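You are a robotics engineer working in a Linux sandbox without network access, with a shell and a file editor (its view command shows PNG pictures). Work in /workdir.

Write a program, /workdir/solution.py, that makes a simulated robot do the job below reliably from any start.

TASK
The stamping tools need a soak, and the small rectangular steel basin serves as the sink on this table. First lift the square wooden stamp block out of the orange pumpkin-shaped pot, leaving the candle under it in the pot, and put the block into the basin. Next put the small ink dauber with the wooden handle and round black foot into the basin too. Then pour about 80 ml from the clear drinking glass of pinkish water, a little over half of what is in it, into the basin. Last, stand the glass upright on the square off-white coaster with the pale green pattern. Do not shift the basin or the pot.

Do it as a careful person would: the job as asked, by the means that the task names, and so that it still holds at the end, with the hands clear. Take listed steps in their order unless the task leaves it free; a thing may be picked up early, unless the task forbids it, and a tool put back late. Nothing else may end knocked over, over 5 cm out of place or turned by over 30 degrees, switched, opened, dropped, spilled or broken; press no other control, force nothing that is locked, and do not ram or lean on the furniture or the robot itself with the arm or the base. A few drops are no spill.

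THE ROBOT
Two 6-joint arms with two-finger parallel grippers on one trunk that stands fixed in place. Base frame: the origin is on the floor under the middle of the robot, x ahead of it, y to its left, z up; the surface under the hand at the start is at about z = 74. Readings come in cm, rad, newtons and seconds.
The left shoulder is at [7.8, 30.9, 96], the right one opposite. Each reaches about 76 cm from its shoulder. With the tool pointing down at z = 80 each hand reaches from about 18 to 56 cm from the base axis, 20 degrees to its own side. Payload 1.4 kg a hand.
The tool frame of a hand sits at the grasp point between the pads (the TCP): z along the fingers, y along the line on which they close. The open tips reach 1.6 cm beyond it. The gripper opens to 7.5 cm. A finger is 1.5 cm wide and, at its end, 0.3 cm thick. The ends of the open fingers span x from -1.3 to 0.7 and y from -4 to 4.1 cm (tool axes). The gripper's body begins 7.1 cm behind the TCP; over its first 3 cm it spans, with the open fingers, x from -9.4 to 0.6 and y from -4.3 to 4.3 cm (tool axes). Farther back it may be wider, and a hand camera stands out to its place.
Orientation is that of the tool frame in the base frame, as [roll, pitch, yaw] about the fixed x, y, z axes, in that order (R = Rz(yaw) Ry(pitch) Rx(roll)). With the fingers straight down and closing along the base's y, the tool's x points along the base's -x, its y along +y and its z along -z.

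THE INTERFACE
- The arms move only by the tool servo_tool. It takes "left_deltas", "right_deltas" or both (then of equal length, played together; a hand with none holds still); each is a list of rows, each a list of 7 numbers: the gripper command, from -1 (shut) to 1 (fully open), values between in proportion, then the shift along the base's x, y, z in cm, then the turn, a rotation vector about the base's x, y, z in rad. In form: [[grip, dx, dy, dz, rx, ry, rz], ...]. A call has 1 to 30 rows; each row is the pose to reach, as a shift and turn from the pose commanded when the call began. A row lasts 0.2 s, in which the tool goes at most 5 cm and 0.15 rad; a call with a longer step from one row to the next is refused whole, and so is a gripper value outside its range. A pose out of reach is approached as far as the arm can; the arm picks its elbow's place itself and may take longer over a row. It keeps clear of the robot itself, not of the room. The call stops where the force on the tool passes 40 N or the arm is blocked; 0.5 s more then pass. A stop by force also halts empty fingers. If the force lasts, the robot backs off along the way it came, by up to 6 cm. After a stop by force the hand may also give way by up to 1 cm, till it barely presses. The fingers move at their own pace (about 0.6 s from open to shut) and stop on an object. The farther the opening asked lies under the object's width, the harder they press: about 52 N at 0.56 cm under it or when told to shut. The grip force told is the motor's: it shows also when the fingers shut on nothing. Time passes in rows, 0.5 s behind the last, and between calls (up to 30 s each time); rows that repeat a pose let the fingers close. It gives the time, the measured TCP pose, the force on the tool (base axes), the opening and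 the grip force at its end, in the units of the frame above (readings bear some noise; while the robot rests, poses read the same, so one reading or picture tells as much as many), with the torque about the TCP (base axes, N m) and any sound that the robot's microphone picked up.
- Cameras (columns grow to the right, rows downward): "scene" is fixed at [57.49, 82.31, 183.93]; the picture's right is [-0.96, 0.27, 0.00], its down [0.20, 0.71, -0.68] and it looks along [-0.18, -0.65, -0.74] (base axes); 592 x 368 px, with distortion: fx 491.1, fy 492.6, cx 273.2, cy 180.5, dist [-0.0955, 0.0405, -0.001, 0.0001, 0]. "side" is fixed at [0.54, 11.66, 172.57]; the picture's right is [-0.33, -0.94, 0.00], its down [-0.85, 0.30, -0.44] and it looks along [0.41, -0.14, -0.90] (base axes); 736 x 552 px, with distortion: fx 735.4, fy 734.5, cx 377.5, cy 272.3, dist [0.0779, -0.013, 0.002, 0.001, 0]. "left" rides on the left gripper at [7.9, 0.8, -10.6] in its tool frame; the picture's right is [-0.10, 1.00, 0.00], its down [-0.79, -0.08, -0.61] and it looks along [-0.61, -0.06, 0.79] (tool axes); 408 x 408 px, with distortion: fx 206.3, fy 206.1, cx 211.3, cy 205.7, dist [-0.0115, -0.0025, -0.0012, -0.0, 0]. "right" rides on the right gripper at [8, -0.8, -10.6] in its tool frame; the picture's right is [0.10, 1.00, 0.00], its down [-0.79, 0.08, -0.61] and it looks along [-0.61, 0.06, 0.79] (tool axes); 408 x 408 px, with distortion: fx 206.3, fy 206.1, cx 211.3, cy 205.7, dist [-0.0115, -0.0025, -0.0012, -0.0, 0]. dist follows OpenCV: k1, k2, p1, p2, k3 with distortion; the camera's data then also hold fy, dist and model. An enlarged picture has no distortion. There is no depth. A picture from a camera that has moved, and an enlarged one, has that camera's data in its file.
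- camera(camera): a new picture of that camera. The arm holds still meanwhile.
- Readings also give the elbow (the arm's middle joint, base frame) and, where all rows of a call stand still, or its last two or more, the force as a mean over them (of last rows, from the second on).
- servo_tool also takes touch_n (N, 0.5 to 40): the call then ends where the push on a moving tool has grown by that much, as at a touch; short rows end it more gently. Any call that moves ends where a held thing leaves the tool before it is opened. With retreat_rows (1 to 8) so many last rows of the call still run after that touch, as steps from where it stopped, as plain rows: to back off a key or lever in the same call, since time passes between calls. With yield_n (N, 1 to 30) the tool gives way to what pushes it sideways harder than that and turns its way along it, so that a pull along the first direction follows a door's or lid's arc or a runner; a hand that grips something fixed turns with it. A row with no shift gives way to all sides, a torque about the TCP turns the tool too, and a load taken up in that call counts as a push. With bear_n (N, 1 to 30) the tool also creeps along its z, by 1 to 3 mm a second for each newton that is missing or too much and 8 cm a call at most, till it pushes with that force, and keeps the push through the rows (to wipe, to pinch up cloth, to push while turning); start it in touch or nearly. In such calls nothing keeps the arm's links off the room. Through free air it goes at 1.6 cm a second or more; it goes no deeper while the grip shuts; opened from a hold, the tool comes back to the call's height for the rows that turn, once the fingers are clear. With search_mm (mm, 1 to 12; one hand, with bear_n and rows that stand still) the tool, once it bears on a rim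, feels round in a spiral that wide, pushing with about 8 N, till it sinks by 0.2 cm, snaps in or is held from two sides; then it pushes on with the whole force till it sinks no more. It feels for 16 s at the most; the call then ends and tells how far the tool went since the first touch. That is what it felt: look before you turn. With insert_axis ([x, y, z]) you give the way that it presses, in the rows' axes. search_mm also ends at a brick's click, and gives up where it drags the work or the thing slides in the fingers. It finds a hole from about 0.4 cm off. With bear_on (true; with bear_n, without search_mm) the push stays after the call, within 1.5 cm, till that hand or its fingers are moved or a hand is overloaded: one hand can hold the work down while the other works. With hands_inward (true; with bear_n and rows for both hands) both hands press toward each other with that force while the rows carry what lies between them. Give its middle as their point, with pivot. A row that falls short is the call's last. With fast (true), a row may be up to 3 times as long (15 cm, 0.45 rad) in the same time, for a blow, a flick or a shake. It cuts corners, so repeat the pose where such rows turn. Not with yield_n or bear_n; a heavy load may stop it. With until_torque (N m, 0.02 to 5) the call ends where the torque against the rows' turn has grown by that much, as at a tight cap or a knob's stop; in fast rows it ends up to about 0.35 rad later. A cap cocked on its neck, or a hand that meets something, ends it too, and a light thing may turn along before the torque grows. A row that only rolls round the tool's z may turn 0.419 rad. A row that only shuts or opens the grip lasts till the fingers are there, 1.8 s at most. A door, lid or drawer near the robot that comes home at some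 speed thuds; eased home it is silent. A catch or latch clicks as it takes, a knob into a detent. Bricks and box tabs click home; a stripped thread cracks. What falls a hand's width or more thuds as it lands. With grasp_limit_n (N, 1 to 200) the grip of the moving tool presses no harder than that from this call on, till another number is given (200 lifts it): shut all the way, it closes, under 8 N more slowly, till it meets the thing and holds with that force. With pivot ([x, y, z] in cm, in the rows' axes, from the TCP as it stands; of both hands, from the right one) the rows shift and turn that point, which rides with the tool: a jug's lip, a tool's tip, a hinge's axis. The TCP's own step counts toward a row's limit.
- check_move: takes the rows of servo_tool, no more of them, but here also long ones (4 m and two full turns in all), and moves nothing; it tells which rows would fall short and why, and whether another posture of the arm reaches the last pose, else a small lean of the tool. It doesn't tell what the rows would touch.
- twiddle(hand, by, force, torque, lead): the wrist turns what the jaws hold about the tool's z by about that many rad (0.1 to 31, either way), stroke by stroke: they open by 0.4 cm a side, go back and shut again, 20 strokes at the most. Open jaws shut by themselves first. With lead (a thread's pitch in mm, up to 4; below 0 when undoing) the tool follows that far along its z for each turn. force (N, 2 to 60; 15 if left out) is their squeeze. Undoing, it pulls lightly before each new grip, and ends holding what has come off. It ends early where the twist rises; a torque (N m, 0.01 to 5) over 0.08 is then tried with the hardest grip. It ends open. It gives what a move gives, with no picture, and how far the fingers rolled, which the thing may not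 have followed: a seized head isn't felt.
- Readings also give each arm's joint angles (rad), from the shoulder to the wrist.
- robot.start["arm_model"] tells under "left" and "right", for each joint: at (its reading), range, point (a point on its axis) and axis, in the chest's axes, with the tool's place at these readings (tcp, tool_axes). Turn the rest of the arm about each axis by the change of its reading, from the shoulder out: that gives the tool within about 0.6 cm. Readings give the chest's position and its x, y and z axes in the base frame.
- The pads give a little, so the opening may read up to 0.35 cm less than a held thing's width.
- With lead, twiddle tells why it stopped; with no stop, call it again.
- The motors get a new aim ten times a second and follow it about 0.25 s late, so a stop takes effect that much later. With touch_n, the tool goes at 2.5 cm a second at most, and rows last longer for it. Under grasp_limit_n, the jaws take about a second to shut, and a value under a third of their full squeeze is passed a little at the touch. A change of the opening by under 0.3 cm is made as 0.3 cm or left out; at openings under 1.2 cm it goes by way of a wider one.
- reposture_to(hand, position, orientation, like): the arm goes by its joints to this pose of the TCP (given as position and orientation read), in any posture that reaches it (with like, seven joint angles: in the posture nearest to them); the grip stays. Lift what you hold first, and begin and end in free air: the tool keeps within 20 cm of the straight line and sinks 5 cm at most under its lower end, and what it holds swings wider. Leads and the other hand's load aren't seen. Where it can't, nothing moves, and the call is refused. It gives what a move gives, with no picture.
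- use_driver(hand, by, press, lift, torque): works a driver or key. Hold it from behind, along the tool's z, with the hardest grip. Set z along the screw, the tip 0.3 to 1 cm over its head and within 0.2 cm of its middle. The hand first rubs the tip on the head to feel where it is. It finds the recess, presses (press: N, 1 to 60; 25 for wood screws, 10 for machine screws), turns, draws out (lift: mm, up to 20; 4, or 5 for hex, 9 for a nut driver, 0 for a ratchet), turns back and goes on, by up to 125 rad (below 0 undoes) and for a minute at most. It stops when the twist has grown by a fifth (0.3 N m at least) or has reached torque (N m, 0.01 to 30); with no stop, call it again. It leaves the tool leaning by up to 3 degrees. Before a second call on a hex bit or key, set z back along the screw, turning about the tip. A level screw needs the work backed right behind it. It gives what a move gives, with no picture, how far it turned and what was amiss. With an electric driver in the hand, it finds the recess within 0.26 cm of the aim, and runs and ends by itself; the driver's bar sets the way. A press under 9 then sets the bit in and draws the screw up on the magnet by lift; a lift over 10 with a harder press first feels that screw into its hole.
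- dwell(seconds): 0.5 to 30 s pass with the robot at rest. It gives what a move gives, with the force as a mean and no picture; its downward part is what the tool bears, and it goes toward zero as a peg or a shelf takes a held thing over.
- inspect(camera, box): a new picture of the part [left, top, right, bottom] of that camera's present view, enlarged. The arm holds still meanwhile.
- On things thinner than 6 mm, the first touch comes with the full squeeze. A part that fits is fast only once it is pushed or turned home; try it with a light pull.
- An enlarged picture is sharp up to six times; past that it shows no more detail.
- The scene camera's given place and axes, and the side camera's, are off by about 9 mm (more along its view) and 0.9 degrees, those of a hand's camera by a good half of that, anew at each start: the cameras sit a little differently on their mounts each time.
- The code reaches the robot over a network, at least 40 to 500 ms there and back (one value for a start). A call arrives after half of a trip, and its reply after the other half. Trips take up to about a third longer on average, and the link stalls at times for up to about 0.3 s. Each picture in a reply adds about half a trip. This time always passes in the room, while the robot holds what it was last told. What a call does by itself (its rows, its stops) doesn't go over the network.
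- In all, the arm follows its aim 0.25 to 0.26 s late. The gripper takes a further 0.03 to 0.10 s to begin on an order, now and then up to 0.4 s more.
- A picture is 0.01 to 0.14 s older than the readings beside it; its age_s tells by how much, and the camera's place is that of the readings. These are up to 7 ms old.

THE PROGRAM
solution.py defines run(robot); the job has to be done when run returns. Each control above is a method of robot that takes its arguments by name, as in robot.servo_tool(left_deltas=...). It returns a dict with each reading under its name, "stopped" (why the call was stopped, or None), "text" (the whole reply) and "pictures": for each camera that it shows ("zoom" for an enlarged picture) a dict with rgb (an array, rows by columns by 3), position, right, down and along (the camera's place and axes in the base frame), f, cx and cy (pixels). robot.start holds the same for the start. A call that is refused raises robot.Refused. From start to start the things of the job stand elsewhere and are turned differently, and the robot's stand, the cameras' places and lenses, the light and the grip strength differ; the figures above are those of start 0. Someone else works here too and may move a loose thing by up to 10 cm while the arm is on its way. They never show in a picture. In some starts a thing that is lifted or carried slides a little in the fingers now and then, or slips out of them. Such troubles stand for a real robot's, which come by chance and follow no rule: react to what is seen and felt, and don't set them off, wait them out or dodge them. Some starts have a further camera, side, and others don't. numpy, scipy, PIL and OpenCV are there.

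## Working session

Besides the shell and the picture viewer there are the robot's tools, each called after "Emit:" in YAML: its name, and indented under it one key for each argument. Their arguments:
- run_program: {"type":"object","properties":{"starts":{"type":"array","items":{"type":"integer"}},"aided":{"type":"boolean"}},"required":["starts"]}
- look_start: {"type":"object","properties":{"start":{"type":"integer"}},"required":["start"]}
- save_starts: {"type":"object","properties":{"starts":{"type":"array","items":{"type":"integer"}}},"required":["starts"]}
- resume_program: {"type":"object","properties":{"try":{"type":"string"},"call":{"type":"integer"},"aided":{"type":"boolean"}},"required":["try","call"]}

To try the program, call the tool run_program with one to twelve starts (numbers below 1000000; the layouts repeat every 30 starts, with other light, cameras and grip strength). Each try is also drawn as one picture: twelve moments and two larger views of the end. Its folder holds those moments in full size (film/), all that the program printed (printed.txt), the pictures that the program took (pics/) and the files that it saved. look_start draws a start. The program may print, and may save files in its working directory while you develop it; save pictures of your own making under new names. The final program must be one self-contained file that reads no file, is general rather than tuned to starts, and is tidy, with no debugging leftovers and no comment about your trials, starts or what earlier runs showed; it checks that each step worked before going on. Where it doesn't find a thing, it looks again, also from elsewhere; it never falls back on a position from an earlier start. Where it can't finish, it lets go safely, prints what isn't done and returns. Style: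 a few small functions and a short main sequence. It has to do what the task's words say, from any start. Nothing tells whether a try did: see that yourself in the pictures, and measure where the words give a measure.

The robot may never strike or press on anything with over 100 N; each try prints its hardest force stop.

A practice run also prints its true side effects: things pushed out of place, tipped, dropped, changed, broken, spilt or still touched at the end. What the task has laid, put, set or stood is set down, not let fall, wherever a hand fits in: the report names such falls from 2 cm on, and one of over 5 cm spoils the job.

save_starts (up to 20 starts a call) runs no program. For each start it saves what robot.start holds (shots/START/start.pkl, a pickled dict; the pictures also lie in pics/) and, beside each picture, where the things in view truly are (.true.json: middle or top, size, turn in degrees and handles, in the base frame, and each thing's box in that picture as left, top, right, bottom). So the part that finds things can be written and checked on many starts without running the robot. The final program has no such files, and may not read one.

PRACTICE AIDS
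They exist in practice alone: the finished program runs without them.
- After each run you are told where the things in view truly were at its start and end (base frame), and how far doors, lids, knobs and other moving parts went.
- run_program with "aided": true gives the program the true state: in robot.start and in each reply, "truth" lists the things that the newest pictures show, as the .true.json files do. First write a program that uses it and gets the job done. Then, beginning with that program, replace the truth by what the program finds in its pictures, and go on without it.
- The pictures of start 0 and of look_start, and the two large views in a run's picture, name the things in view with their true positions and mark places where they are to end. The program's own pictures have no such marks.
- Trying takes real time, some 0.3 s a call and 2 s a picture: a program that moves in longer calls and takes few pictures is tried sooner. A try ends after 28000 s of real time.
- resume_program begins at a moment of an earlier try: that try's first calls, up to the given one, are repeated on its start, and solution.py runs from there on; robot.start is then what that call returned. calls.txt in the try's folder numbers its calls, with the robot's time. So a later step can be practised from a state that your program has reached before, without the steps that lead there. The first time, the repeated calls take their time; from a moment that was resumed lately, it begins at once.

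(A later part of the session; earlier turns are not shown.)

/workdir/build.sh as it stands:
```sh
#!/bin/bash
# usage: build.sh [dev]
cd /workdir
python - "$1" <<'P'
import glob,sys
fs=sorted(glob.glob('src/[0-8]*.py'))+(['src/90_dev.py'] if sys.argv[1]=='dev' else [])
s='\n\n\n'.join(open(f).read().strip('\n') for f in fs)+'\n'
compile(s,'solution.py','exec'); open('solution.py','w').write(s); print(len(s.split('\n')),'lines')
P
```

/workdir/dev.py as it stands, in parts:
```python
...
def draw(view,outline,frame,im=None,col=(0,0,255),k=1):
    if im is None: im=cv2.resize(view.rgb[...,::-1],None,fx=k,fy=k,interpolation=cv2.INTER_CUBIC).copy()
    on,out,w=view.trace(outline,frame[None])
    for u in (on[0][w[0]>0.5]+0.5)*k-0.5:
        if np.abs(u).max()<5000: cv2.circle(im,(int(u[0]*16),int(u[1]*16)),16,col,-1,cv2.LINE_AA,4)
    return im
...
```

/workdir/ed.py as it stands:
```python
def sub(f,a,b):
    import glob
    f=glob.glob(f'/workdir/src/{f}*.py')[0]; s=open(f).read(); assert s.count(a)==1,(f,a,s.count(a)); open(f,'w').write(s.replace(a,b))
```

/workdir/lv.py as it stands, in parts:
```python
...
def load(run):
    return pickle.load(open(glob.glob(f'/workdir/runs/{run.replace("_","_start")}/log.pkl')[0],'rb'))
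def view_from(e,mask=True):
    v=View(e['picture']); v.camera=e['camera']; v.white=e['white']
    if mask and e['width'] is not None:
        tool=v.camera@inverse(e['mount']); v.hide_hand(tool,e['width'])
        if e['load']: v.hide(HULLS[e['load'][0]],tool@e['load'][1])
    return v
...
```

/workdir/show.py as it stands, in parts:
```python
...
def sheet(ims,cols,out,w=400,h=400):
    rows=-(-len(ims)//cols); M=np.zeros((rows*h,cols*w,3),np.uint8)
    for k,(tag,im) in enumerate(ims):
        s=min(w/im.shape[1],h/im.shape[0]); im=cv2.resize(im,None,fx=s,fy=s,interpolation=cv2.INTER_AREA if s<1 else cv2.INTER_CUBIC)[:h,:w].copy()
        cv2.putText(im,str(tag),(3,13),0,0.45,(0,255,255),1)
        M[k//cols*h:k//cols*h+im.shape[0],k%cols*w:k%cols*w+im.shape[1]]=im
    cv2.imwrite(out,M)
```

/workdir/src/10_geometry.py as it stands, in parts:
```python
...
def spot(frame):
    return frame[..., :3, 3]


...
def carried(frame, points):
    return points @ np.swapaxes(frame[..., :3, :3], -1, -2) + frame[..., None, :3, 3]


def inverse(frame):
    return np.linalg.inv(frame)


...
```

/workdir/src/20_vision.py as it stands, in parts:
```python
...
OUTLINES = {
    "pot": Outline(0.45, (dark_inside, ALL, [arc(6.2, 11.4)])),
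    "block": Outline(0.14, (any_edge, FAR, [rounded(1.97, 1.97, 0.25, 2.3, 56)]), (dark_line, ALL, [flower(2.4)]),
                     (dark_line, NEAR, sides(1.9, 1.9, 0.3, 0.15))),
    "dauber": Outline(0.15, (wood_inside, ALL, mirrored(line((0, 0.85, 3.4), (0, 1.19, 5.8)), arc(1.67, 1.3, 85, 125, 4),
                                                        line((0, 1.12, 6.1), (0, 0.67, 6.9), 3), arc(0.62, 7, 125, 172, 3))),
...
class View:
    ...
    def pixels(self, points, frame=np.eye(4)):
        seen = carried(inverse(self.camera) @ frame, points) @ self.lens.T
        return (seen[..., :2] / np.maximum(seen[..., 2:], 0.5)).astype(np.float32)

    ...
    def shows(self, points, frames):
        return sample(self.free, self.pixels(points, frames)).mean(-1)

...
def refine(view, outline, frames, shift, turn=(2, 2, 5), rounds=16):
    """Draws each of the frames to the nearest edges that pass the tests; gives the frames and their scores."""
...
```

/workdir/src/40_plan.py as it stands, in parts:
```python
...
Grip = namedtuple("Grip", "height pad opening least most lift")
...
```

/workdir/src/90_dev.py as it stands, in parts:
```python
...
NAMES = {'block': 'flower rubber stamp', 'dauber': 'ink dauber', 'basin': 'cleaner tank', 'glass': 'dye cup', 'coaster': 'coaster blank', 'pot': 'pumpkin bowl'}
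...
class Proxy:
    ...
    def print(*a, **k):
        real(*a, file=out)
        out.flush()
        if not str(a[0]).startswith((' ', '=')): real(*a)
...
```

```bash
cd /workdir && python lv.py v/a.png 019_37:41,45,51 019_35:167,170,184 && awk '/== onto_coaster/{p=1} p' runs/019_start35/log.txt | grep -e '^  1[678][0-9] t' | cut -c1-175 | sed 's/  */ /g' | head -16
```

```text
 160 t279 r 32 ( 26.5 -23.1 95.9 h 9 p 41) -> ( 26.2 -23.6 95.6 h 9 p 36) d[-0.3 -0.51 -0.28] w0.53 F[ 1. 3. -1.] fix[-0.5 -0.4 1.5 4.7 -1.9 3.9] 
 161 t280 r 2 ( 26.5 -23.1 95.9 h 9 p 41) -> ( 26.2 -23.3 95.6 h 9 p 40) d[-0.25 -0.18 -0.22] w0.53 F[ 2. -1. -1.] fix[-0.5 -0.4 1.5 4.7 -1.9 3.9] 
 165 t290 r 38 ( 28.9 -24.2 90.9 h 99 p 41) -> ( 30.1 -23.9 91.5 h 98 p 44) d[1.12 0.21 0.6 ] w0.52 F[-1. 1. -1.] fix[-0.5 -0.4 1.3 4.6 -1.8 3.9] 
 166 t291 r 3 ( 28.9 -24.2 90.9 h 99 p 41) -> ( 28.7 -24.1 90.8 h 99 p 42) d[-0.25 0.04 -0.09] w0.52 F[-4. -1. -4.] fix[-0.5 -0.4 1.3 4.6 -1.8 3.9] 
 169 t296 r 14 ( 35.5 -19.1 87.5 h 64 p 52) -> ( 35.1 -19.3 87.3 h 64 p 51) d[-0.36 -0.19 -0.17] w0.52 F[ 0. -1. -0.] fix[ 0.5 -0.8 0.7 3.8 -2.1 3.1] 
 173 t299 r 6 ( 35.4 -18.5 86.5 h 64 p 46) -> ( 35.1 -18.6 86.2 h 64 p 46) d[-0.35 -0.06 -0.29] w0.52 F[-2. -2. -2.] fix[ 0.5 -0.8 0.7 3.8 -2.1 3.1] 
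 174 t300 r 2 ( 35.4 -18.5 84.8 h 64 p 46) -> ( 35.5 -18.5 85.0 h 63 p 46) d[0.05 0.01 0.16] w0.52 F[-3. -1. 0.] fix[ 0.5 -0.8 0.7 3.8 -2.1 3.1] 
 175 t301 r 1 ( 35.4 -18.5 84.4 h 64 p 46) -> ( 35.5 -18.5 84.5 h 63 p 46) d[0.06 0.02 0.08] w0.52 F[ 1. -1. -1.] fix[ 0.5 -0.8 0.7 3.8 -2.1 3.1] 
 176 t302 r 1 ( 35.4 -18.5 83.9 h 64 p 46) -> ( 35.3 -18.5 83.8 h 64 p 45) d[-0.12 -0.03 -0.11] w0.52 F[ 0. -1. -1.] fix[ 0.5 -0.8 0.7 3.8 -2.1 3.1] 
 177 t303 r 1 ( 35.4 -18.5 83.3 h 64 p 46) -> ( 35.7 -18.4 83.5 h 64 p 47) d[0.3 0.14 0.27] w0.52 F[-0. -0. 1.] fix[ 0.5 -0.8 0.7 3.8 -2.1 3.1] 
 178 t304 r 1 ( 35.4 -18.5 83.0 h 64 p 46) -> ( 35.8 -18.3 83.5 h 64 p 47) d[0.32 0.18 0.47] w0.52 F[ 0. -0. 3.] fix[ 0.5 -0.8 0.7 3.8 -2.1 3.1] 
 179 t305 r 2 ( 35.8 -18.3 83.5 h 64 p 47) -> ( 35.9 -18.3 83.5 h 64 p 47) d[ 0.16 0.04 -0.02] w3.82 F[-2. 0. 1.] fix[ 0.5 -0.8 0.7 3.8 -2.1 3.1] 
 180 t306 r 5 ( 35.9 -18.3 88.5 h 64 p 47) -> ( 35.9 -18.2 88.1 h 64 p 47) d[ 0.01 0.03 -0.41] w3.82 F[-0. 0. -3.] fix[ 0.5 -0.8 0.7 3.8 -2.1 3.1] 
 181 t309 r 7 ( 33.2 -16.9 90.0 h 64 p 25) -> ( 33.6 -16.6 91.0 h 64 p 27) d[0.41 0.3 0.9 ] w7.50 F[ 1. -2. 2.] fix[ 0.5 -0.8 0.7 3.8 -2.1 3.1] 
 185 t333 r 23 ( 24.0 -40.0 104.0 h -10 p 10) -> ( 24.1 -40.3 103.5 h -10 p 10) d[ 0.15 -0.27 -0.45] w7.50 F[ 1. -3. 1.] fix[ 0.1 -0.5 0.7 4.1 -4.4 2.4] 
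 186 t338 l 22 ( 32.9 -16.2 89.4 h -60 p 24) -> ( 33.3 -16.1 90.3 h -60 p 21) d[0.42 0.12 0.93] w7.50 F[0. 0. 3.] fix[ 0.1 -0.7 0.5 2.8 -1.8 0.1] 
```

View /workdir/v/a.png

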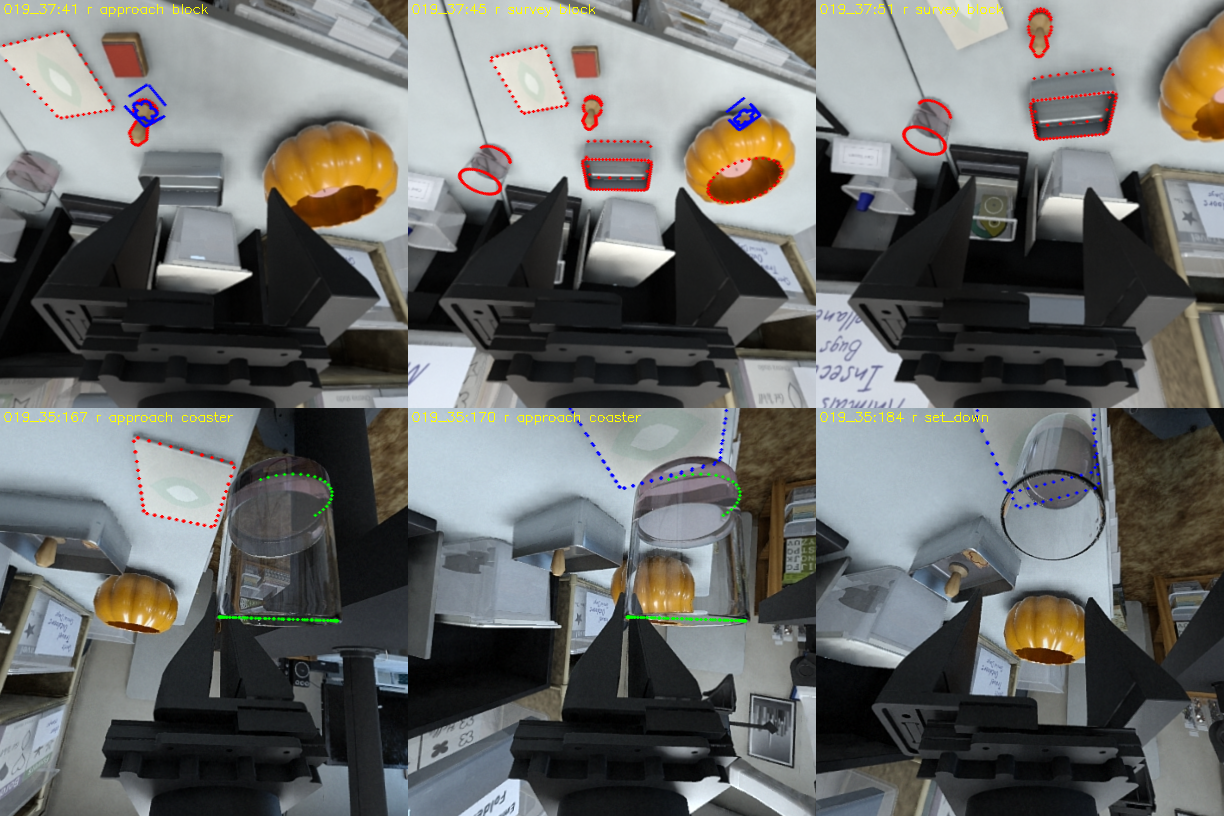

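```bash
cd /workdir && cat > g5.py <<'E'
from lv import *
for d in sorted(glob.glob(sys.argv[1])):
    L=pickle.load(open(d+'/log.pkl','rb'))
    for i,e in enumerate(L[:-2]):
        if e['step']=='approach '+sys.argv[2] and L[i+1]['step']!=e['step'] and e['picture']['f']<210 and e['load'] and e['load'][0]=='glass':
            name=sys.argv[2]
            z=next((x for x in L[i+1:i+4] if 'glass' in x),None)
            if z is None or NAMES[name] not in e['truth'] : continue
            v=view_from(e); f=e['at'][name]; sh=v.shows(OUTLINES[name].points,f)
            g=e['camera']@inverse(z['glass'][2])@z['glass'][0]
            T=z['truth']
            if NAMES['glass'] not in T: continue
            tg=np.array(T[NAMES['glass']]['centre']); tc=np.array(e['truth'][NAMES[name]]['centre'])
            gm=carried(g,np.array([[0,0,4.6]]))[0]
            (seen,),(s,)=refine(v,OUTLINES[name],f[None],1.2)
            (s2,),(sc2,)=refine(v,OUTLINES[name],seen[None],0.6)
            err=lambda c:((spot(c)-gm)-(tc-tg))[:2]
            print(d[5:],'share %.2f'%sh,'belief',err(f),'refined %.2f'%s,err(seen),'twice %.2f'%sc2,err(s2))
E
python g5.py 'runs/01[4589]*' coaster; python g5.py 'runs/01[4589]*' basin
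```

```text
015_start16 share 0.69 belief [-0.13  0.18] refined 0.70 [ 0.23 -0.04] twice 0.70 [ 0.24 -0.03]
015_start19 share 0.38 belief [-0.09 -0.42] refined 0.46 [0.1  0.24] twice 0.46 [0.1  0.24]
015_start21 share 0.45 belief [ 0.29 -0.52] refined 0.57 [0.26 0.19] twice 0.58 [0.25 0.2 ]
015_start22 share 0.38 belief [0.5  0.55] refined 0.48 [-0.24 -0.01] twice 0.49 [-0.23 -0.02]
015_start24 share 0.20 belief [0.25 0.14] refined 0.23 [0.01 0.38] twice 0.23 [0.03 0.39]
015_start25 share 0.47 belief [ 0.16 -0.53] refined 0.62 [-0.21  0.11] twice 0.62 [-0.22  0.1 ]
018_start31 share 0.35 belief [5.79 7.96] refined 0.06 [6.32 7.94] twice 0.06 [6.34 7.92]
018_start33 share 0.63 belief [5.81 6.64] refined 0.01 [5.8  6.74] twice 0.02 [5.77 6.73]
018_start35 share 0.47 belief [5.87 7.09] refined 0.16 [5.17 7.45] twice 0.12 [5.01 7.91]
018_start37 share 0.30 belief [5.58 6.99] refined 0.02 [5.79 7.42] twice 0.03 [5.81 7.44]
019_start31 share 0.68 belief [0.01 0.75] refined 0.77 [ 0.05 -0.1 ] twice 0.77 [ 0.06 -0.1 ]
019_start33 share 0.68 belief [ 0.14 -0.39] refined 0.73 [-0.18  0.08] twice 0.74 [-0.17  0.07]
019_start35 share 0.35 belief [-1.85  0.88] refined 0.29 [-2.33  0.13] twice 0.27 [-2.62 -0.4 ]
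019_start35 share 0.48 belief [-0.32  0.66] refined 0.63 [-0.06  0.2 ] twice 0.63 [-0.06  0.21]
014_start12 share 0.57 belief [-0.15  0.6 ] refined 0.57 [-0.03  0.03] twice 0.58 [-0.03  0.02]
014_start14 share 0.49 belief [-0.08  0.11] refined 0.46 [ 0.22 -0.45] twice 0.47 [ 0.23 -0.46]
014_start15 share 0.36 belief [0.47 0.75] refined 0.31 [0.03 0.3 ] twice 0.32 [-0.06  0.1 ]
014_start15 share 0.35 belief [0.08 0.52] refined 0.26 [-0.17  0.39] twice 0.28 [-0.2   0.22]
014_start17 share 0.23 belief [-0.06 -0.24] refined 0.27 [1.15 0.19] twice 0.27 [1.48 0.38]
014_start18 share 0.55 belief [-0.1  -0.08] refined 0.44 [ 0.08 -0.22] twice 0.47 [ 0.09 -0.22]
015_start16 share 0.63 belief [-0.06  0.19] refined 0.56 [0.03 0.04] twice 0.55 [0.02 0.02]
015_start19 share 0.37 belief [0.25 0.12] refined 0.39 [0.33 0.61] twice 0.40 [0.36 0.63]
015_start21 share 0.41 belief [0.35 0.49] refined 0.38 [-0.39  0.  ] twice 0.42 [-0.59 -0.07]
015_start22 share 0.28 belief [0.51 0.02] refined 0.22 [ 0.01 -0.2 ] twice 0.24 [-0.19  0.02]
015_start24 share 0.17 belief [-0.17  0.36] refined 0.26 [0.92 1.42] twice 0.27 [1.13 1.68]
015_start25 share 0.47 belief [ 0.34 -0.19] refined 0.54 [-0.1   0.01] twice 0.54 [-0.1   0.01]
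018_start31 share 0.54 belief [-0.24  0.55] refined 0.38 [0.18 0.27] twice 0.45 [0.26 0.35]
018_start33 share 0.76 belief [-0.03  0.08] refined 0.80 [-0.22  0.19] twice 0.80 [-0.22  0.19]
018_start35 share 0.38 belief [0.76 0.06] refined 0.43 [0.69 0.45] twice 0.44 [0.71 0.51]
018_start37 share 0.64 belief [0.58 0.05] refined 0.52 [-0.02  0.18] twice 0.53 [-0.03  0.19]
019_start31 share 0.50 belief [-0.04  0.25] refined 0.38 [0.31 0.16] twice 0.38 [0.4  0.23]
019_start33 share 0.74 belief [ 0.29 -0.06] refined 0.78 [-0.05  0.15] twice 0.78 [-0.06  0.15]
019_start35 share 0.31 belief [ 0.47 -0.07] refined 0.22 [-2.01 -0.81] twice 0.24 [-2.31 -1.26]
```

```bash
cd /workdir && python - <<'E'
from ed import sub
sub('30','"coaster": (0.5, 0.012, 999, 1.5)','"coaster": (0.37, 0.012, 2.5, 1.5)')
E
cat > g6.py <<'E'
from lv import *
ims=[]
for r in sys.argv[1:]:
    for name in ('block','dauber'):
        es=[e for e in load(r) if e['load'] and e['load'][0]==name and e['picture']['f']<210]
        for e in (es[0],es[-1]):
            v=view_from(e); f=v.camera@inverse(e['mount'])@e['load'][1]
            im=draw(v,OUTLINES[name],f,None,(0,255,0),2); c=(v.pixels(OUTLINES[name].middle[None],f)[0]*2).astype(int)
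            im=cv2.copyMakeBorder(im,130,130,130,130,0)[c[1]:c[1]+260,c[0]:c[0]+260]
            ims.append((f"{r}:{e['n']}",im))
sheet(ims,4,'v/a.png',260,260)
E
python g6.py 015_21 015_16 015_24 014_12
```

```text
(no output)
```

View /workdir/v/a.png

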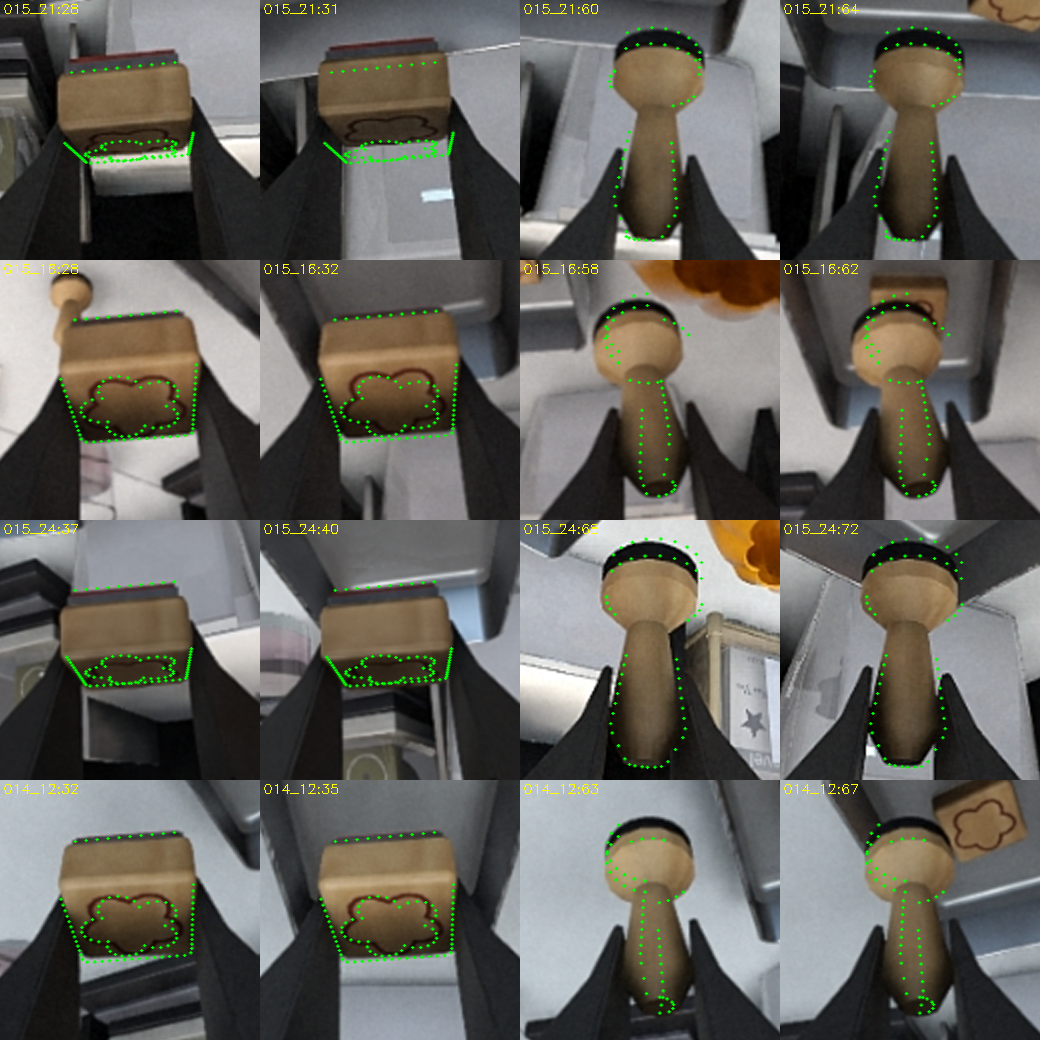

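```bash
cd /workdir && python - <<'E'
from ed import sub
sub('40','Grip(2.15,','Grip(1.8,')
E
./build.sh dev
```

```text
1418 lines
```

Emit:
run_program:
  starts: [40,41,42,43,44,45,46,47,48,49]
  aided: true

```text
start 40: the program did not end by itself; ended at 175 s after 102 calls; force stops 0; side effects: dye cup is still touched; picture: runs/020_start40/film.png
truly, at the start (base frame, cm): flower rubber stamp middle [42.0, 20.0, 82.7], turned 0.0 degrees; cleaner tank middle [45.5, -4.9, 77.0], turned -155.0 degrees; ink dauber middle [38.3, 7.0, 77.5], turned 75.0 degrees; dye cup middle [56.2, -31.7, 78.6], turned 53.0 degrees; coaster blank middle [39.8, -30.0, 74.3], turned -49.0 degrees; pumpkin bowl middle [42.0, 20.0, 79.8], turned 0.0 degrees; pillar candle middle [42.0, 20.0, 78.0], turned 0.0 degrees; stamp set middle [64.8, -27.4, 119.1], turned -90.0 degrees; folder wallet middle [63.8, -1.2, 116.7], turned -90.0 degrees; right paper tower top drawer middle [45.7, -25.3, 61.2], slid to 0.0 (shut 0.0, open 27.0)
truly, at the end (base frame, cm): flower rubber stamp middle [44.3, -5.2, 76.3], turned -61.0 degrees; cleaner tank middle [45.5, -4.9, 77.0], turned -155.0 degrees; ink dauber middle [47.9, -2.6, 77.9], turned 31.0 degrees; dye cup middle [35.3, -10.4, 91.6], turned 157.0 degrees; coaster blank middle [39.8, -30.0, 74.3], turned -49.0 degrees; folder wallet middle [63.8, -1.2, 116.7], turned -90.0 degrees; pumpkin bowl middle [42.0, 20.0, 79.8], turned 0.0 degrees; pillar candle middle [42.0, 20.0, 78.0], turned 0.0 degrees; note block middle [67.8, 7.0, 81.1], turned -90.0 degrees; right paper tower top drawer middle [45.7, -25.3, 61.2], slid to 0.0 (shut 0.0, open 27.0); stamp set middle [64.8, -27.4, 119.1], turned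 -90.0 degrees; ribbon spool middle [73.0, 6.5, 76.0], turned -90.0 degrees
truly, parts that move: right paper tower top drawer slides from 0 (shut) to 270 (open) mm: 0 at the start, 0 to 0 on the way, 0 at the end; left paper tower top drawer slides from 0 (shut) to 270 (open) mm: 0 at the start, 0 to 0 on the way, 0 at the end; left paper tower fifth drawer slides from 0 (shut) to 270 (open) mm: 0 at the start, 0 to 0 on the way, 0 at the end; right paper tower sixth drawer slides from 0 (shut) to 270 (open) mm: 0 at the start, 0 to 0 on the way, 0 at the end; right paper tower fifth drawer slides from 0 (shut) to 270 (open) mm: 0 at the start, 0 to 0 on the way, 0 at the end; stamping platform lid turns from 0 (shut) to 125 (open) degrees: -0 at the start, -0 to -0 on the way, -0 at the end

start 41: the program ran to its end; ended at 274 s after 156 calls; force stops 0; side effects: none; picture: runs/020_start41/film.png
truly, at the start (base frame, cm): flower rubber stamp middle [42.0, 20.0, 82.7], turned 0.0 degrees; cleaner tank middle [48.4, 1.4, 77.0], turned 178.0 degrees; ink dauber middle [35.2, -8.6, 77.5], turned 108.0 degrees; dye cup middle [61.7, -11.8, 78.6], turned 104.0 degrees; coaster blank middle [46.8, -13.2, 74.3], turned -135.0 degrees; pumpkin bowl middle [42.0, 20.0, 79.8], turned 0.0 degrees; pillar candle middle [42.0, 20.0, 78.0], turned 0.0 degrees; folder wallet middle [63.8, -1.2, 116.7], turned -90.0 degrees; stamp set middle [64.8, -27.4, 119.1], turned -90.0 degrees; right paper tower top drawer middle [45.7, -25.3, 61.2], slid to 0.0 (shut 0.0, open 27.0)
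truly, at the end (base frame, cm): flower rubber stamp middle [43.5, -0.6, 76.9], turned 1.0 degrees; cleaner tank middle [48.4, 1.4, 77.0], turned 178.0 degrees; ink dauber middle [51.3, 0.3, 77.9], turned 146.0 degrees; dye cup middle [47.5, -13.2, 79.2], turned 118.0 degrees; coaster blank middle [46.8, -13.2, 74.3], turned -135.0 degrees; pumpkin bowl middle [42.0, 20.0, 79.8], turned 0.0 degrees; pillar candle middle [42.0, 20.0, 78.0], turned 0.0 degrees; stamp set middle [64.8, -40.2, 119.1], turned -90.0 degrees
truly, parts that move: right paper tower top drawer slides from 0 (shut) to 270 (open) mm: 0 at the start, 0 to 0 on the way, 0 at the end; left paper tower top drawer slides from 0 (shut) to 270 (open) mm: 0 at the start, 0 to 0 on the way, 0 at the end; left paper tower fifth drawer slides from 0 (shut) to 270 (open) mm: 0 at the start, 0 to 0 on the way, 0 at the end; right paper tower sixth drawer slides from 0 (shut) to 270 (open) mm: 0 at the start, 0 to 0 on the way, 0 at the end; right paper tower fifth drawer slides from 0 (shut) to 270 (open) mm: 0 at the start, 0 to 0 on the way, 0 at the end
water 140 (1.04)
tilt 62.5 -> 63.0
water 73 (1.07)
tilt 66.1 -> 65.8
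water 64 (0.95)
Done, with 75 ml poured.
end clock 274 cpu 64 widths [3.91, 2.18, 0.79, 0.64, 0.49, 0.43]

start 42: the program ran to its end; ended at 377 s after 161 calls; force stops 0; side effects: none; picture: runs/020_start42/film.png
truly, at the start (base frame, cm): flower rubber stamp middle [42.0, 25.0, 82.7], turned 0.0 degrees; cleaner tank middle [47.5, 8.2, 77.0], turned -175.0 degrees; ink dauber middle [32.3, 1.3, 77.5], turned -33.0 degrees; dye cup middle [61.2, -25.1, 78.6], turned -145.0 degrees; coaster blank middle [37.9, -27.9, 74.3], turned -167.0 degrees; pumpkin bowl middle [42.0, 25.0, 79.8], turned 0.0 degrees; pillar candle middle [42.0, 25.0, 78.0], turned 0.0 degrees; stamp set middle [64.8, -22.4, 119.1], turned -90.0 degrees; folder wallet middle [63.8, 3.8, 116.7], turned -90.0 degrees; right paper tower top drawer middle [45.7, -20.3, 61.2], slid to 0.0 (shut 0.0, open 27.0); stamp set middle [64.8, -35.2, 119.1], turned -90.0 degrees
truly, at the end (base frame, cm): flower rubber stamp middle [50.8, 6.3, 76.9], turned -7.0 degrees; cleaner tank middle [47.5, 8.3, 77.0], turned -175.0 degrees; ink dauber middle [42.5, 9.9, 77.9], turned 27.0 degrees; dye cup middle [38.0, -28.3, 79.2], turned -75.0 degrees; coaster blank middle [37.9, -27.9, 74.3], turned -167.0 degrees; pumpkin bowl middle [42.0, 25.0, 79.8], turned 0.0 degrees; pillar candle middle [42.0, 25.0, 78.0], turned 0.0 degrees; stamp set middle [64.8, -35.2, 119.1], turned -90.0 degrees
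truly, parts that move: right paper tower top drawer slides from 0 (shut) to 270 (open) mm: 0 at the start, 0 to 0 on the way, 0 at the end; left paper tower top drawer slides from 0 (shut) to 270 (open) mm: 0 at the start, 0 to 0 on the way, 0 at the end; left paper tower fifth drawer slides from 0 (shut) to 270 (open) mm: 0 at the start, 0 to 0 on the way, 0 at the end; right paper tower sixth drawer slides from 0 (shut) to 270 (open) mm: 0 at the start, 0 to 0 on the way, 0 at the end; right paper tower fifth drawer slides from 0 (shut) to 270 (open) mm: 0 at the start, 0 to 0 on the way, 0 at the end; stamping platform lid turns from 0 (shut) to 125 (open) degrees: -0 at the start, -0 to -0 on the way, -0 at the end
verify failed glass
water 141 (1.18)
tilt 62.2 -> 63.3
water 73 (1.09)
tilt 66.0 -> 66.5
water 57 (1.12)
Done, with 84 ml poured.
end clock 377 cpu 65 widths [3.94, 2.2, 0.73]

start 43: the program ran to its end; ended at 306 s after 163 calls; force stops 0; side effects: none; picture: runs/020_start43/film.png
truly, at the start (base frame, cm): flower rubber stamp middle [47.0, 20.0, 82.7], turned 0.0 degrees; cleaner tank middle [55.8, -4.8, 77.0], turned 104.0 degrees; ink dauber middle [45.4, 7.5, 77.5], turned -93.0 degrees; dye cup middle [63.9, -31.3, 78.6], turned -62.0 degrees; coaster blank middle [38.2, -22.5, 74.3], turned 42.0 degrees; pumpkin bowl middle [47.0, 20.0, 79.8], turned 0.0 degrees; pillar candle middle [47.0, 20.0, 78.0], turned 0.0 degrees; folder wallet middle [68.8, -1.2, 116.7], turned -90.0 degrees; stamp set middle [69.8, -27.4, 119.1], turned -90.0 degrees
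truly, at the end (base frame, cm): flower rubber stamp middle [55.0, -3.9, 76.9], turned 64.0 degrees; cleaner tank middle [55.5, -5.1, 77.0], turned 105.0 degrees; ink dauber middle [54.5, -9.1, 77.9], turned -160.0 degrees; dye cup middle [38.7, -22.3, 79.2], turned -127.0 degrees; coaster blank middle [38.3, -22.5, 74.3], turned 42.0 degrees; pumpkin bowl middle [47.0, 20.0, 79.8], turned 0.0 degrees; pillar candle middle [47.2, 20.0, 78.0], turned 0.0 degrees
truly, parts that move: left paper tower top drawer slides from 0 (shut) to 270 (open) mm: 0 at the start, 0 to 0 on the way, 0 at the end; left paper tower fifth drawer slides from 0 (shut) to 270 (open) mm: 0 at the start, 0 to 0 on the way, 0 at the end; right paper tower top drawer slides from 0 (shut) to 270 (open) mm: 0 at the start, 0 to 0 on the way, 0 at the end; right paper tower sixth drawer slides from 0 (shut) to 270 (open) mm: 0 at the start, 0 to 0 on the way, 0 at the end; stamping platform lid turns from 0 (shut) to 125 (open) degrees: -0 at the start, -0 to -0 on the way, -0 at the end
verify failed basin
verify failed basin
water 138 (0.94)
tilt 62.9 -> 63.5
water 69 (0.87)
tilt 65.9 -> 66.0
water 55 (0.81)
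Done, with 83 ml poured.
end clock 306 cpu 71 widths [3.9, 2.21, 0.68]

start 44: the program ran to its end; ended at 244 s after 150 calls; force stops 0; side effects: none; picture: runs/020_start44/film.png
truly, at the start (base frame, cm): flower rubber stamp middle [42.0, 20.0, 82.7], turned 0.0 degrees; cleaner tank middle [52.6, 1.2, 77.0], turned -12.0 degrees; ink dauber middle [38.9, -7.6, 77.5], turned 150.0 degrees; dye cup middle [54.5, -15.3, 78.6], turned -71.0 degrees; coaster blank middle [35.2, -17.2, 74.3], turned -168.0 degrees; pumpkin bowl middle [42.0, 20.0, 79.8], turned 0.0 degrees; pillar candle middle [42.0, 20.0, 78.0], turned 0.0 degrees; folder wallet middle [63.8, -1.2, 116.7], turned -90.0 degrees; stamp set middle [64.8, -27.4, 119.1], turned -90.0 degrees; note block middle [67.8, 7.0, 81.1], turned -90.0 degrees; left paper tower top drawer middle [45.8, 19.3, 60.2], slid to 0.0 (shut 0.0, open 27.0); right paper tower top drawer middle [45.7, -25.3, 61.2], slid to 0.0 (shut 0.0, open 27.0)
truly, at the end (base frame, cm): flower rubber stamp middle [48.7, 2.8, 76.9], turned 8.0 degrees; cleaner tank middle [52.6, 1.2, 77.0], turned -12.0 degrees; ink dauber middle [54.5, -1.3, 76.8], turned 115.0 degrees; dye cup middle [35.7, -17.4, 79.2], turned -35.0 degrees; coaster blank middle [35.3, -17.2, 74.3], turned -168.0 degrees; pumpkin bowl middle [42.0, 20.0, 79.8], turned 0.0 degrees; pillar candle middle [42.0, 20.0, 78.0], turned 0.0 degrees; stamp set middle [64.8, -40.2, 119.1], turned -90.0 degrees
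truly, parts that move: left paper tower top drawer slides from 0 (shut) to 270 (open) mm: 0 at the start, 0 to 0 on the way, 0 at the end; right paper tower top drawer slides from 0 (shut) to 270 (open) mm: 0 at the start, 0 to 0 on the way, 0 at the end; left paper tower fifth drawer slides from 0 (shut) to 270 (open) mm: 0 at the start, 0 to 0 on the way, 0 at the end; right paper tower sixth drawer slides from 0 (shut) to 270 (open) mm: 0 at the start, 0 to 0 on the way, 0 at the end; right paper tower fifth drawer slides from 0 (shut) to 270 (open) mm: 0 at the start, 0 to 0 on the way, 0 at the end
verify failed block
verify failed block
water 140 (1.20)
tilt 62.5 -> 63.2
water 63 (0.98)
Done, with 77 ml poured.
end clock 244 cpu 73 widths [3.91, 2.24, 0.65, 0.53]

start 45: the program ran to its end; ended at 267 s after 165 calls; force stops 0; side effects: none; picture: runs/020_start45/film.png
truly, at the start (base frame, cm): flower rubber stamp middle [42.0, 20.0, 82.7], turned 0.0 degrees; cleaner tank middle [54.9, -0.9, 77.0], turned 12.0 degrees; ink dauber middle [40.6, 0.0, 77.5], turned -155.0 degrees; dye cup middle [61.1, -23.2, 78.6], turned -72.0 degrees; coaster blank middle [45.7, -31.5, 74.3], turned -128.0 degrees; pumpkin bowl middle [42.0, 20.0, 79.8], turned 0.0 degrees; pillar candle middle [42.0, 20.0, 78.0], turned 0.0 degrees; folder wallet middle [63.8, -1.2, 116.7], turned -90.0 degrees; stamp set middle [64.8, -27.4, 119.1], turned -90.0 degrees; right paper tower top drawer middle [45.7, -25.3, 61.2], slid to 0.0 (shut 0.0, open 27.0)
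truly, at the end (base frame, cm): flower rubber stamp middle [50.3, -1.3, 76.9], turned -6.0 degrees; cleaner tank middle [54.9, -0.9, 77.0], turned 12.0 degrees; ink dauber middle [58.5, 0.5, 76.8], turned -123.0 degrees; dye cup middle [46.6, -31.9, 79.2], turned -67.0 degrees; coaster blank middle [45.7, -31.5, 74.3], turned -128.0 degrees; pumpkin bowl middle [42.0, 20.0, 79.8], turned 0.0 degrees; pillar candle middle [42.0, 20.0, 78.0], turned 0.0 degrees; stamp set middle [64.8, -40.2, 119.1], turned -90.0 degrees
truly, parts that move: right paper tower top drawer slides from 0 (shut) to 270 (open) mm: 0 at the start, 0 to 0 on the way, 0 at the end; left paper tower top drawer slides from 0 (shut) to 270 (open) mm: 0 at the start, 0 to 0 on the way, 0 at the end; left paper tower fifth drawer slides from 0 (shut) to 270 (open) mm: 0 at the start, 0 to 0 on the way, 0 at the end; right paper tower sixth drawer slides from 0 (shut) to 270 (open) mm: 0 at the start, 0 to 0 on the way, 0 at the end; stamping platform lid turns from 0 (shut) to 125 (open) degrees: -0 at the start, -0 to -0 on the way, -0 at the end
water 141 (1.24)
tilt 62.2 -> 62.7
water 67 (1.11)
tilt 64.1 -> 64.3
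water 61 (1.18)
Done, with 80 ml poured.
end clock 267 cpu 65 widths [3.92, 2.2, 0.63]

start 46: the program ran to its end; ended at 296 s after 160 calls; force stops 0; side effects: none; picture: runs/020_start46/film.png
truly, at the start (base frame, cm): flower rubber stamp middle [42.0, 25.0, 82.7], turned 0.0 degrees; cleaner tank middle [48.0, 8.6, 77.0], turned 177.0 degrees; ink dauber middle [41.6, -5.1, 77.5], turned -53.0 degrees; dye cup middle [56.7, -24.7, 78.6], turned 9.0 degrees; coaster blank middle [38.7, -22.9, 74.3], turned -67.0 degrees; pumpkin bowl middle [42.0, 25.0, 79.8], turned 0.0 degrees; pillar candle middle [42.0, 25.0, 78.0], turned 0.0 degrees; stamp set middle [64.8, -22.4, 119.1], turned -90.0 degrees; folder wallet middle [63.8, 3.8, 116.7], turned -90.0 degrees; right paper tower top drawer middle [45.7, -20.3, 61.2], slid to 0.0 (shut 0.0, open 27.0); stamp set middle [64.8, -35.2, 119.1], turned -90.0 degrees
truly, at the end (base frame, cm): flower rubber stamp middle [50.7, 5.9, 76.9], turned -3.0 degrees; cleaner tank middle [48.0, 8.6, 77.0], turned 177.0 degrees; ink dauber middle [44.5, 7.7, 77.9], turned -34.0 degrees; dye cup middle [39.4, -23.1, 79.2], turned 86.0 degrees; coaster blank middle [38.7, -22.9, 74.3], turned -67.0 degrees; pumpkin bowl middle [42.0, 25.0, 79.8], turned 0.0 degrees; pillar candle middle [42.0, 25.0, 78.0], turned 0.0 degrees; stamp set middle [64.8, -35.2, 119.1], turned -90.0 degrees
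truly, parts that move: right paper tower top drawer slides from 0 (shut) to 270 (open) mm: 0 at the start, 0 to 0 on the way, 0 at the end; left paper tower top drawer slides from 0 (shut) to 270 (open) mm: 0 at the start, 0 to 0 on the way, 0 at the end; left paper tower fifth drawer slides from 0 (shut) to 270 (open) mm: 0 at the start, 0 to 0 on the way, 0 at the end; right paper tower sixth drawer slides from 0 (shut) to 270 (open) mm: 0 at the start, 0 to 0 on the way, 0 at the end; right paper tower fifth drawer slides from 0 (shut) to 270 (open) mm: 0 at the start, 0 to 0 on the way, 0 at the end; stamping platform lid turns from 0 (shut) to 125 (open) degrees: -0 at the start, -0 to -0 on the way, -0 at the end
water 141 (1.30)
tilt 62.2 -> 62.9
water 79 (1.21)
tilt 66.8 -> 67.2
water 63 (1.21)
Done, with 78 ml poured.
end clock 296 cpu 66 widths [3.94, 2.18, 0.59]

start 47: the program ran to its end; ended at 293 s after 154 calls; force stops 0; side effects: none; picture: runs/020_start47/film.png
truly, at the start (base frame, cm): flower rubber stamp middle [42.0, 15.0, 82.7], turned 0.0 degrees; cleaner tank middle [51.7, -10.3, 77.0], turned -179.0 degrees; ink dauber middle [38.9, -7.7, 77.5], turned 87.0 degrees; dye cup middle [49.9, -23.9, 78.6], turned 138.0 degrees; coaster blank middle [33.4, -34.4, 74.3], turned -72.0 degrees; pumpkin bowl middle [42.0, 15.0, 79.8], turned 0.0 degrees; pillar candle middle [42.0, 15.0, 78.0], turned 0.0 degrees; stamp set middle [64.8, -32.4, 119.1], turned -90.0 degrees; folder wallet middle [63.8, -6.2, 116.7], turned -90.0 degrees; right paper tower top drawer middle [45.7, -30.3, 61.2], slid to 0.0 (shut 0.0, open 27.0); stamp set middle [64.8, -45.2, 119.1], turned -90.0 degrees
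truly, at the end (base frame, cm): flower rubber stamp middle [50.1, -11.8, 76.9], turned -60.0 degrees; cleaner tank middle [51.5, -10.3, 77.0], turned -179.0 degrees; ink dauber middle [54.5, -9.2, 77.9], turned 71.0 degrees; dye cup middle [33.3, -34.7, 79.2], turned 159.0 degrees; coaster blank middle [33.4, -34.4, 74.3], turned -72.0 degrees; pumpkin bowl middle [42.0, 15.0, 79.8], turned 0.0 degrees; pillar candle middle [42.0, 15.0, 78.0], turned 0.0 degrees; stamp set middle [64.8, -45.2, 119.1], turned -90.0 degrees; stamp set middle [64.8, -32.4, 119.1], turned -90.0 degrees
truly, parts that move: right paper tower top drawer slides from 0 (shut) to 270 (open) mm: 0 at the start, 0 to 0 on the way, 0 at the end; left paper tower top drawer slides from 0 (shut) to 270 (open) mm: 0 at the start, 0 to 0 on the way, 0 at the end; left paper tower fifth drawer slides from 0 (shut) to 270 (open) mm: 0 at the start, 0 to 0 on the way, 0 at the end; right paper tower sixth drawer slides from 0 (shut) to 270 (open) mm: 0 at the start, 0 to 0 on the way, 0 at the end; right paper tower fifth drawer slides from 0 (shut) to 270 (open) mm: 0 at the start, 0 to 0 on the way, 0 at the end; stamping platform lid turns from 0 (shut) to 125 (open) degrees: -0 at the start, -0 to -0 on the way, -0 at the end
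water 140 (1.12)
tilt 62.5 -> 63.2
water 67 (1.00)
tilt 64.9 -> 64.9
water 60 (1.06)
Done, with 80 ml poured.
end clock 293 cpu 71 widths [3.9, 2.22, 0.67, 0.59, 0.53]

start 48: the program ran to its end; ended at 340 s after 191 calls; force stops 0; side effects: none; picture: runs/020_start48/film.png
truly, at the start (base frame, cm): flower rubber stamp middle [47.0, 20.0, 82.7], turned 0.0 degrees; cleaner tank middle [55.0, 1.1, 77.0], turned 158.0 degrees; ink dauber middle [42.0, 4.8, 77.5], turned 58.0 degrees; dye cup middle [58.5, -13.3, 78.6], turned 47.0 degrees; coaster blank middle [39.9, -27.4, 74.3], turned -77.0 degrees; pumpkin bowl middle [47.0, 20.0, 79.8], turned 0.0 degrees; pillar candle middle [47.0, 20.0, 78.0], turned 0.0 degrees; folder wallet middle [68.8, -1.2, 116.7], turned -90.0 degrees
truly, at the end (base frame, cm): flower rubber stamp middle [50.5, 3.4, 76.9], turned -23.0 degrees; cleaner tank middle [55.0, 1.1, 77.0], turned 158.0 degrees; ink dauber middle [55.4, -0.3, 76.8], turned 112.0 degrees; dye cup middle [40.3, -27.2, 79.2], turned 56.0 degrees; coaster blank middle [40.0, -27.4, 74.3], turned -77.0 degrees; pumpkin bowl middle [47.0, 20.0, 79.8], turned 0.0 degrees; pillar candle middle [47.0, 20.0, 78.0], turned 0.0 degrees
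truly, parts that move: left paper tower top drawer slides from 0 (shut) to 270 (open) mm: 0 at the start, 0 to 0 on the way, 0 at the end; left paper tower fifth drawer slides from 0 (shut) to 270 (open) mm: 0 at the start, 0 to 0 on the way, 0 at the end; right paper tower top drawer slides from 0 (shut) to 270 (open) mm: 0 at the start, 0 to 0 on the way, 0 at the end; right paper tower sixth drawer slides from 0 (shut) to 270 (open) mm: 0 at the start, 0 to 0 on the way, 0 at the end; left paper tower fourth drawer slides from 0 (shut) to 270 (open) mm: 0 at the start, 0 to 0 on the way, 0 at the end; stamping platform lid turns from 0 (shut) to 125 (open) degrees: -0 at the start, -0 to -0 on the way, -0 at the end
water 138 (1.11)
tilt 62.9 -> 63.9
water 72 (1.03)
tilt 67.0 -> 67.1
water 58 (1.04)
verify failed coaster
Setback: the glass doesn't show on the coaster
Done, with 80 ml poured.
end clock 340 cpu 88 widths [3.91, 2.17, 0.65]

start 49: the program ran to its end; ended at 305 s after 164 calls; force stops 0; side effects: none; picture: runs/020_start49/film.png
truly, at the start (base frame, cm): flower rubber stamp middle [47.0, 15.0, 82.7], turned 0.0 degrees; cleaner tank middle [62.7, -4.5, 77.0], turned 88.0 degrees; ink dauber middle [45.9, -0.8, 77.5], turned 114.0 degrees; dye cup middle [58.7, -19.8, 78.6], turned 149.0 degrees; coaster blank middle [42.1, -34.2, 74.3], turned -70.0 degrees; pumpkin bowl middle [47.0, 15.0, 79.8], turned 0.0 degrees; pillar candle middle [47.0, 15.0, 78.0], turned 0.0 degrees
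truly, at the end (base frame, cm): flower rubber stamp middle [61.7, -8.6, 76.9], turned -115.0 degrees; cleaner tank middle [62.7, -4.5, 77.0], turned 88.0 degrees; ink dauber middle [60.8, -2.6, 76.8], turned 140.0 degrees; dye cup middle [43.1, -33.9, 79.2], turned 110.0 degrees; coaster blank middle [42.1, -34.2, 74.3], turned -70.0 degrees; pumpkin bowl middle [47.0, 15.0, 79.8], turned 0.0 degrees; pillar candle middle [47.0, 15.0, 78.0], turned 0.0 degrees
truly, parts that move: left paper tower top drawer slides from 0 (shut) to 270 (open) mm: 0 at the start, 0 to 0 on the way, 0 at the end; left paper tower fifth drawer slides from 0 (shut) to 270 (open) mm: 0 at the start, 0 to 0 on the way, 0 at the end; right paper tower top drawer slides from 0 (shut) to 270 (open) mm: 0 at the start, 0 to 0 on the way, 0 at the end; right paper tower sixth drawer slides from 0 (shut) to 270 (open) mm: 0 at the start, 0 to 0 on the way, 0 at the end; right paper tower fifth drawer slides from 0 (shut) to 270 (open) mm: 0 at the start, 0 to 0 on the way, 0 at the end; stamping platform lid turns from 0 (shut) to 125 (open) degrees: -0 at the start, -0 to -0 on the way, -0 at the end
water 140 (0.99)
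tilt 62.5 -> 63.7
water 70 (1.06)
tilt 66.1 -> 66.5
water 63 (1.09)
Done, with 77 ml poured.
end clock 304 cpu 72 widths [3.92, 2.19, 0.73, 0.65]
```

```bash
cd /workdir; ls -la runs/020_start40 runs/020_start41; cat runs/020_start40/printed.txt | tail; tail -5 runs/020_start40/calls.txt | cut -c1-200; tail -12 runs/020_start40/log.txt | cut -c1-200; free -m; df -h /workdir | tail -1; du -sh runs
```

```text
runs/020_start40:
total 1616
drwxr-xr-x  4 agent agent    4096 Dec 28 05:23 .
drwxr-xr-x 73 agent agent    4096 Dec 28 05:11 ..
-rw-r--r--  1 agent agent    2030 Jan  1  1970 calls.txt
drwxr-xr-x  2 agent agent    4096 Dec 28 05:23 film
-rw-r--r--  1 agent agent 1536147 Jan  1  1970 film.png
-rw-r--r--  1 agent agent   17559 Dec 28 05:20 log.txt
drwxr-xr-x  2 agent agent    4096 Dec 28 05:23 pics
-rw-r--r--  1 agent agent       0 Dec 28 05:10 printed.txt
-rw-r--r--  1 agent agent   66110 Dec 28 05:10 solution.py

runs/020_start41:
total 29660
drwxr-xr-x  4 agent agent     4096 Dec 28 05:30 .
drwxr-xr-x 73 agent agent     4096 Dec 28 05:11 ..
-rw-r--r--  1 agent agent     3193 Jan  1  1970 calls.txt
drwxr-xr-x  2 agent agent     4096 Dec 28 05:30 film
-rw-r--r--  1 agent agent  1554510 Jan  1  1970 film.png
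-rw-r--r--  1 agent agent 28688120 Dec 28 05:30 log.pkl
-rw-r--r--  1 agent agent    27094 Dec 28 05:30 log.txt
drwxr-xr-x  2 agent agent     4096 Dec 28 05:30 pics
-rw-r--r--  1 agent agent      175 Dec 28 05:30 printed.txt
-rw-r--r--  1 agent agent    66110 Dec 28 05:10 solution.py
98 167.2 s servo_tool
99 171.6 s servo_tool
100 173.3 s servo_tool
101 173.6 s camera
102 175.1 s inspect
  95 t161 r  2 ( 54.6 -34.3  84.9 h -20 p 30) -> ( 54.8 -34.3  84.7 h -20 p 30) d[ 0.16 -0.09 -0.14] w0.52 F[ 1.  0. -6.] fix[ 0.2  1.4 -1.7  1.6  7.6 -0.8] 
     96 held glass ( 56.4 -30.9  77.2 y 158 t  0) true( 56.0 -31.8  76.7 y  58 t  3)
     97 fit 0.76 moved 0.25 1.8 rim [-1.03  3.59 -1.36] pitch 29.8 roll -0.3 ( 56.4 -30.8  77.4 y 158 t  2) true( 56.1 -31.8  76.8 y  58 t  3)
== approach basin cpu 41
  99 t172 r 36 ( 39.5  -8.5  94.8 h  77 p 30) -> ( 41.5  -9.2  97.0 h  76 p 41) d[ 2.07 -0.74  2.22] w0.49 F[-7. -1. -7.] fix[ 0.2  1.4 -1.7  1.6  7.6 -0.8] 
  100 t173 r  5 ( 39.5  -8.5  94.8 h  77 p 30) -> ( 39.3  -8.2  94.7 h  79 p 30) d[-0.2   0.29 -0.14] w0.49 F[ 9.  3. -2.] fix[ 0.2  1.4 -1.7  1.6  7.6 -0.8] 
     101 held glass ( 35.4  -7.1  87.4 y-104 t  3) true( 35.3 -10.4  86.7 y 157 t  3)
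     101 r   dauber  0.48 ( 48.4   2.2  74.6 y-118 t  0) true( 47.9  -2.6  74.4 y  31 t  0)
     101 r   basin   0.51 ( 45.7  -0.7  74.2 y  26 t  2) true( 45.5  -4.9  74.0 y-155 t  0)
     101 r   basin   0.34 ( 45.7  -0.7  74.2 y  26 t  2) true( 45.5  -4.9  74.0 y-155 t  0)
     102 r Z basin   0.59 ( 45.8  -0.4  74.1 y-154 t  3) true( 45.5  -4.9  74.0 y-155 t  0)
        take basin chi 4.9 miss [-1.41 -2.55 -0.1 ]
               total        used        free      shared  buff/cache   available
Mem:            3984         347        3375          13         486        3637
Swap:              0           0           0
/dev/vda        252G  4.4G   77G   6% /
2.7G	runs
```

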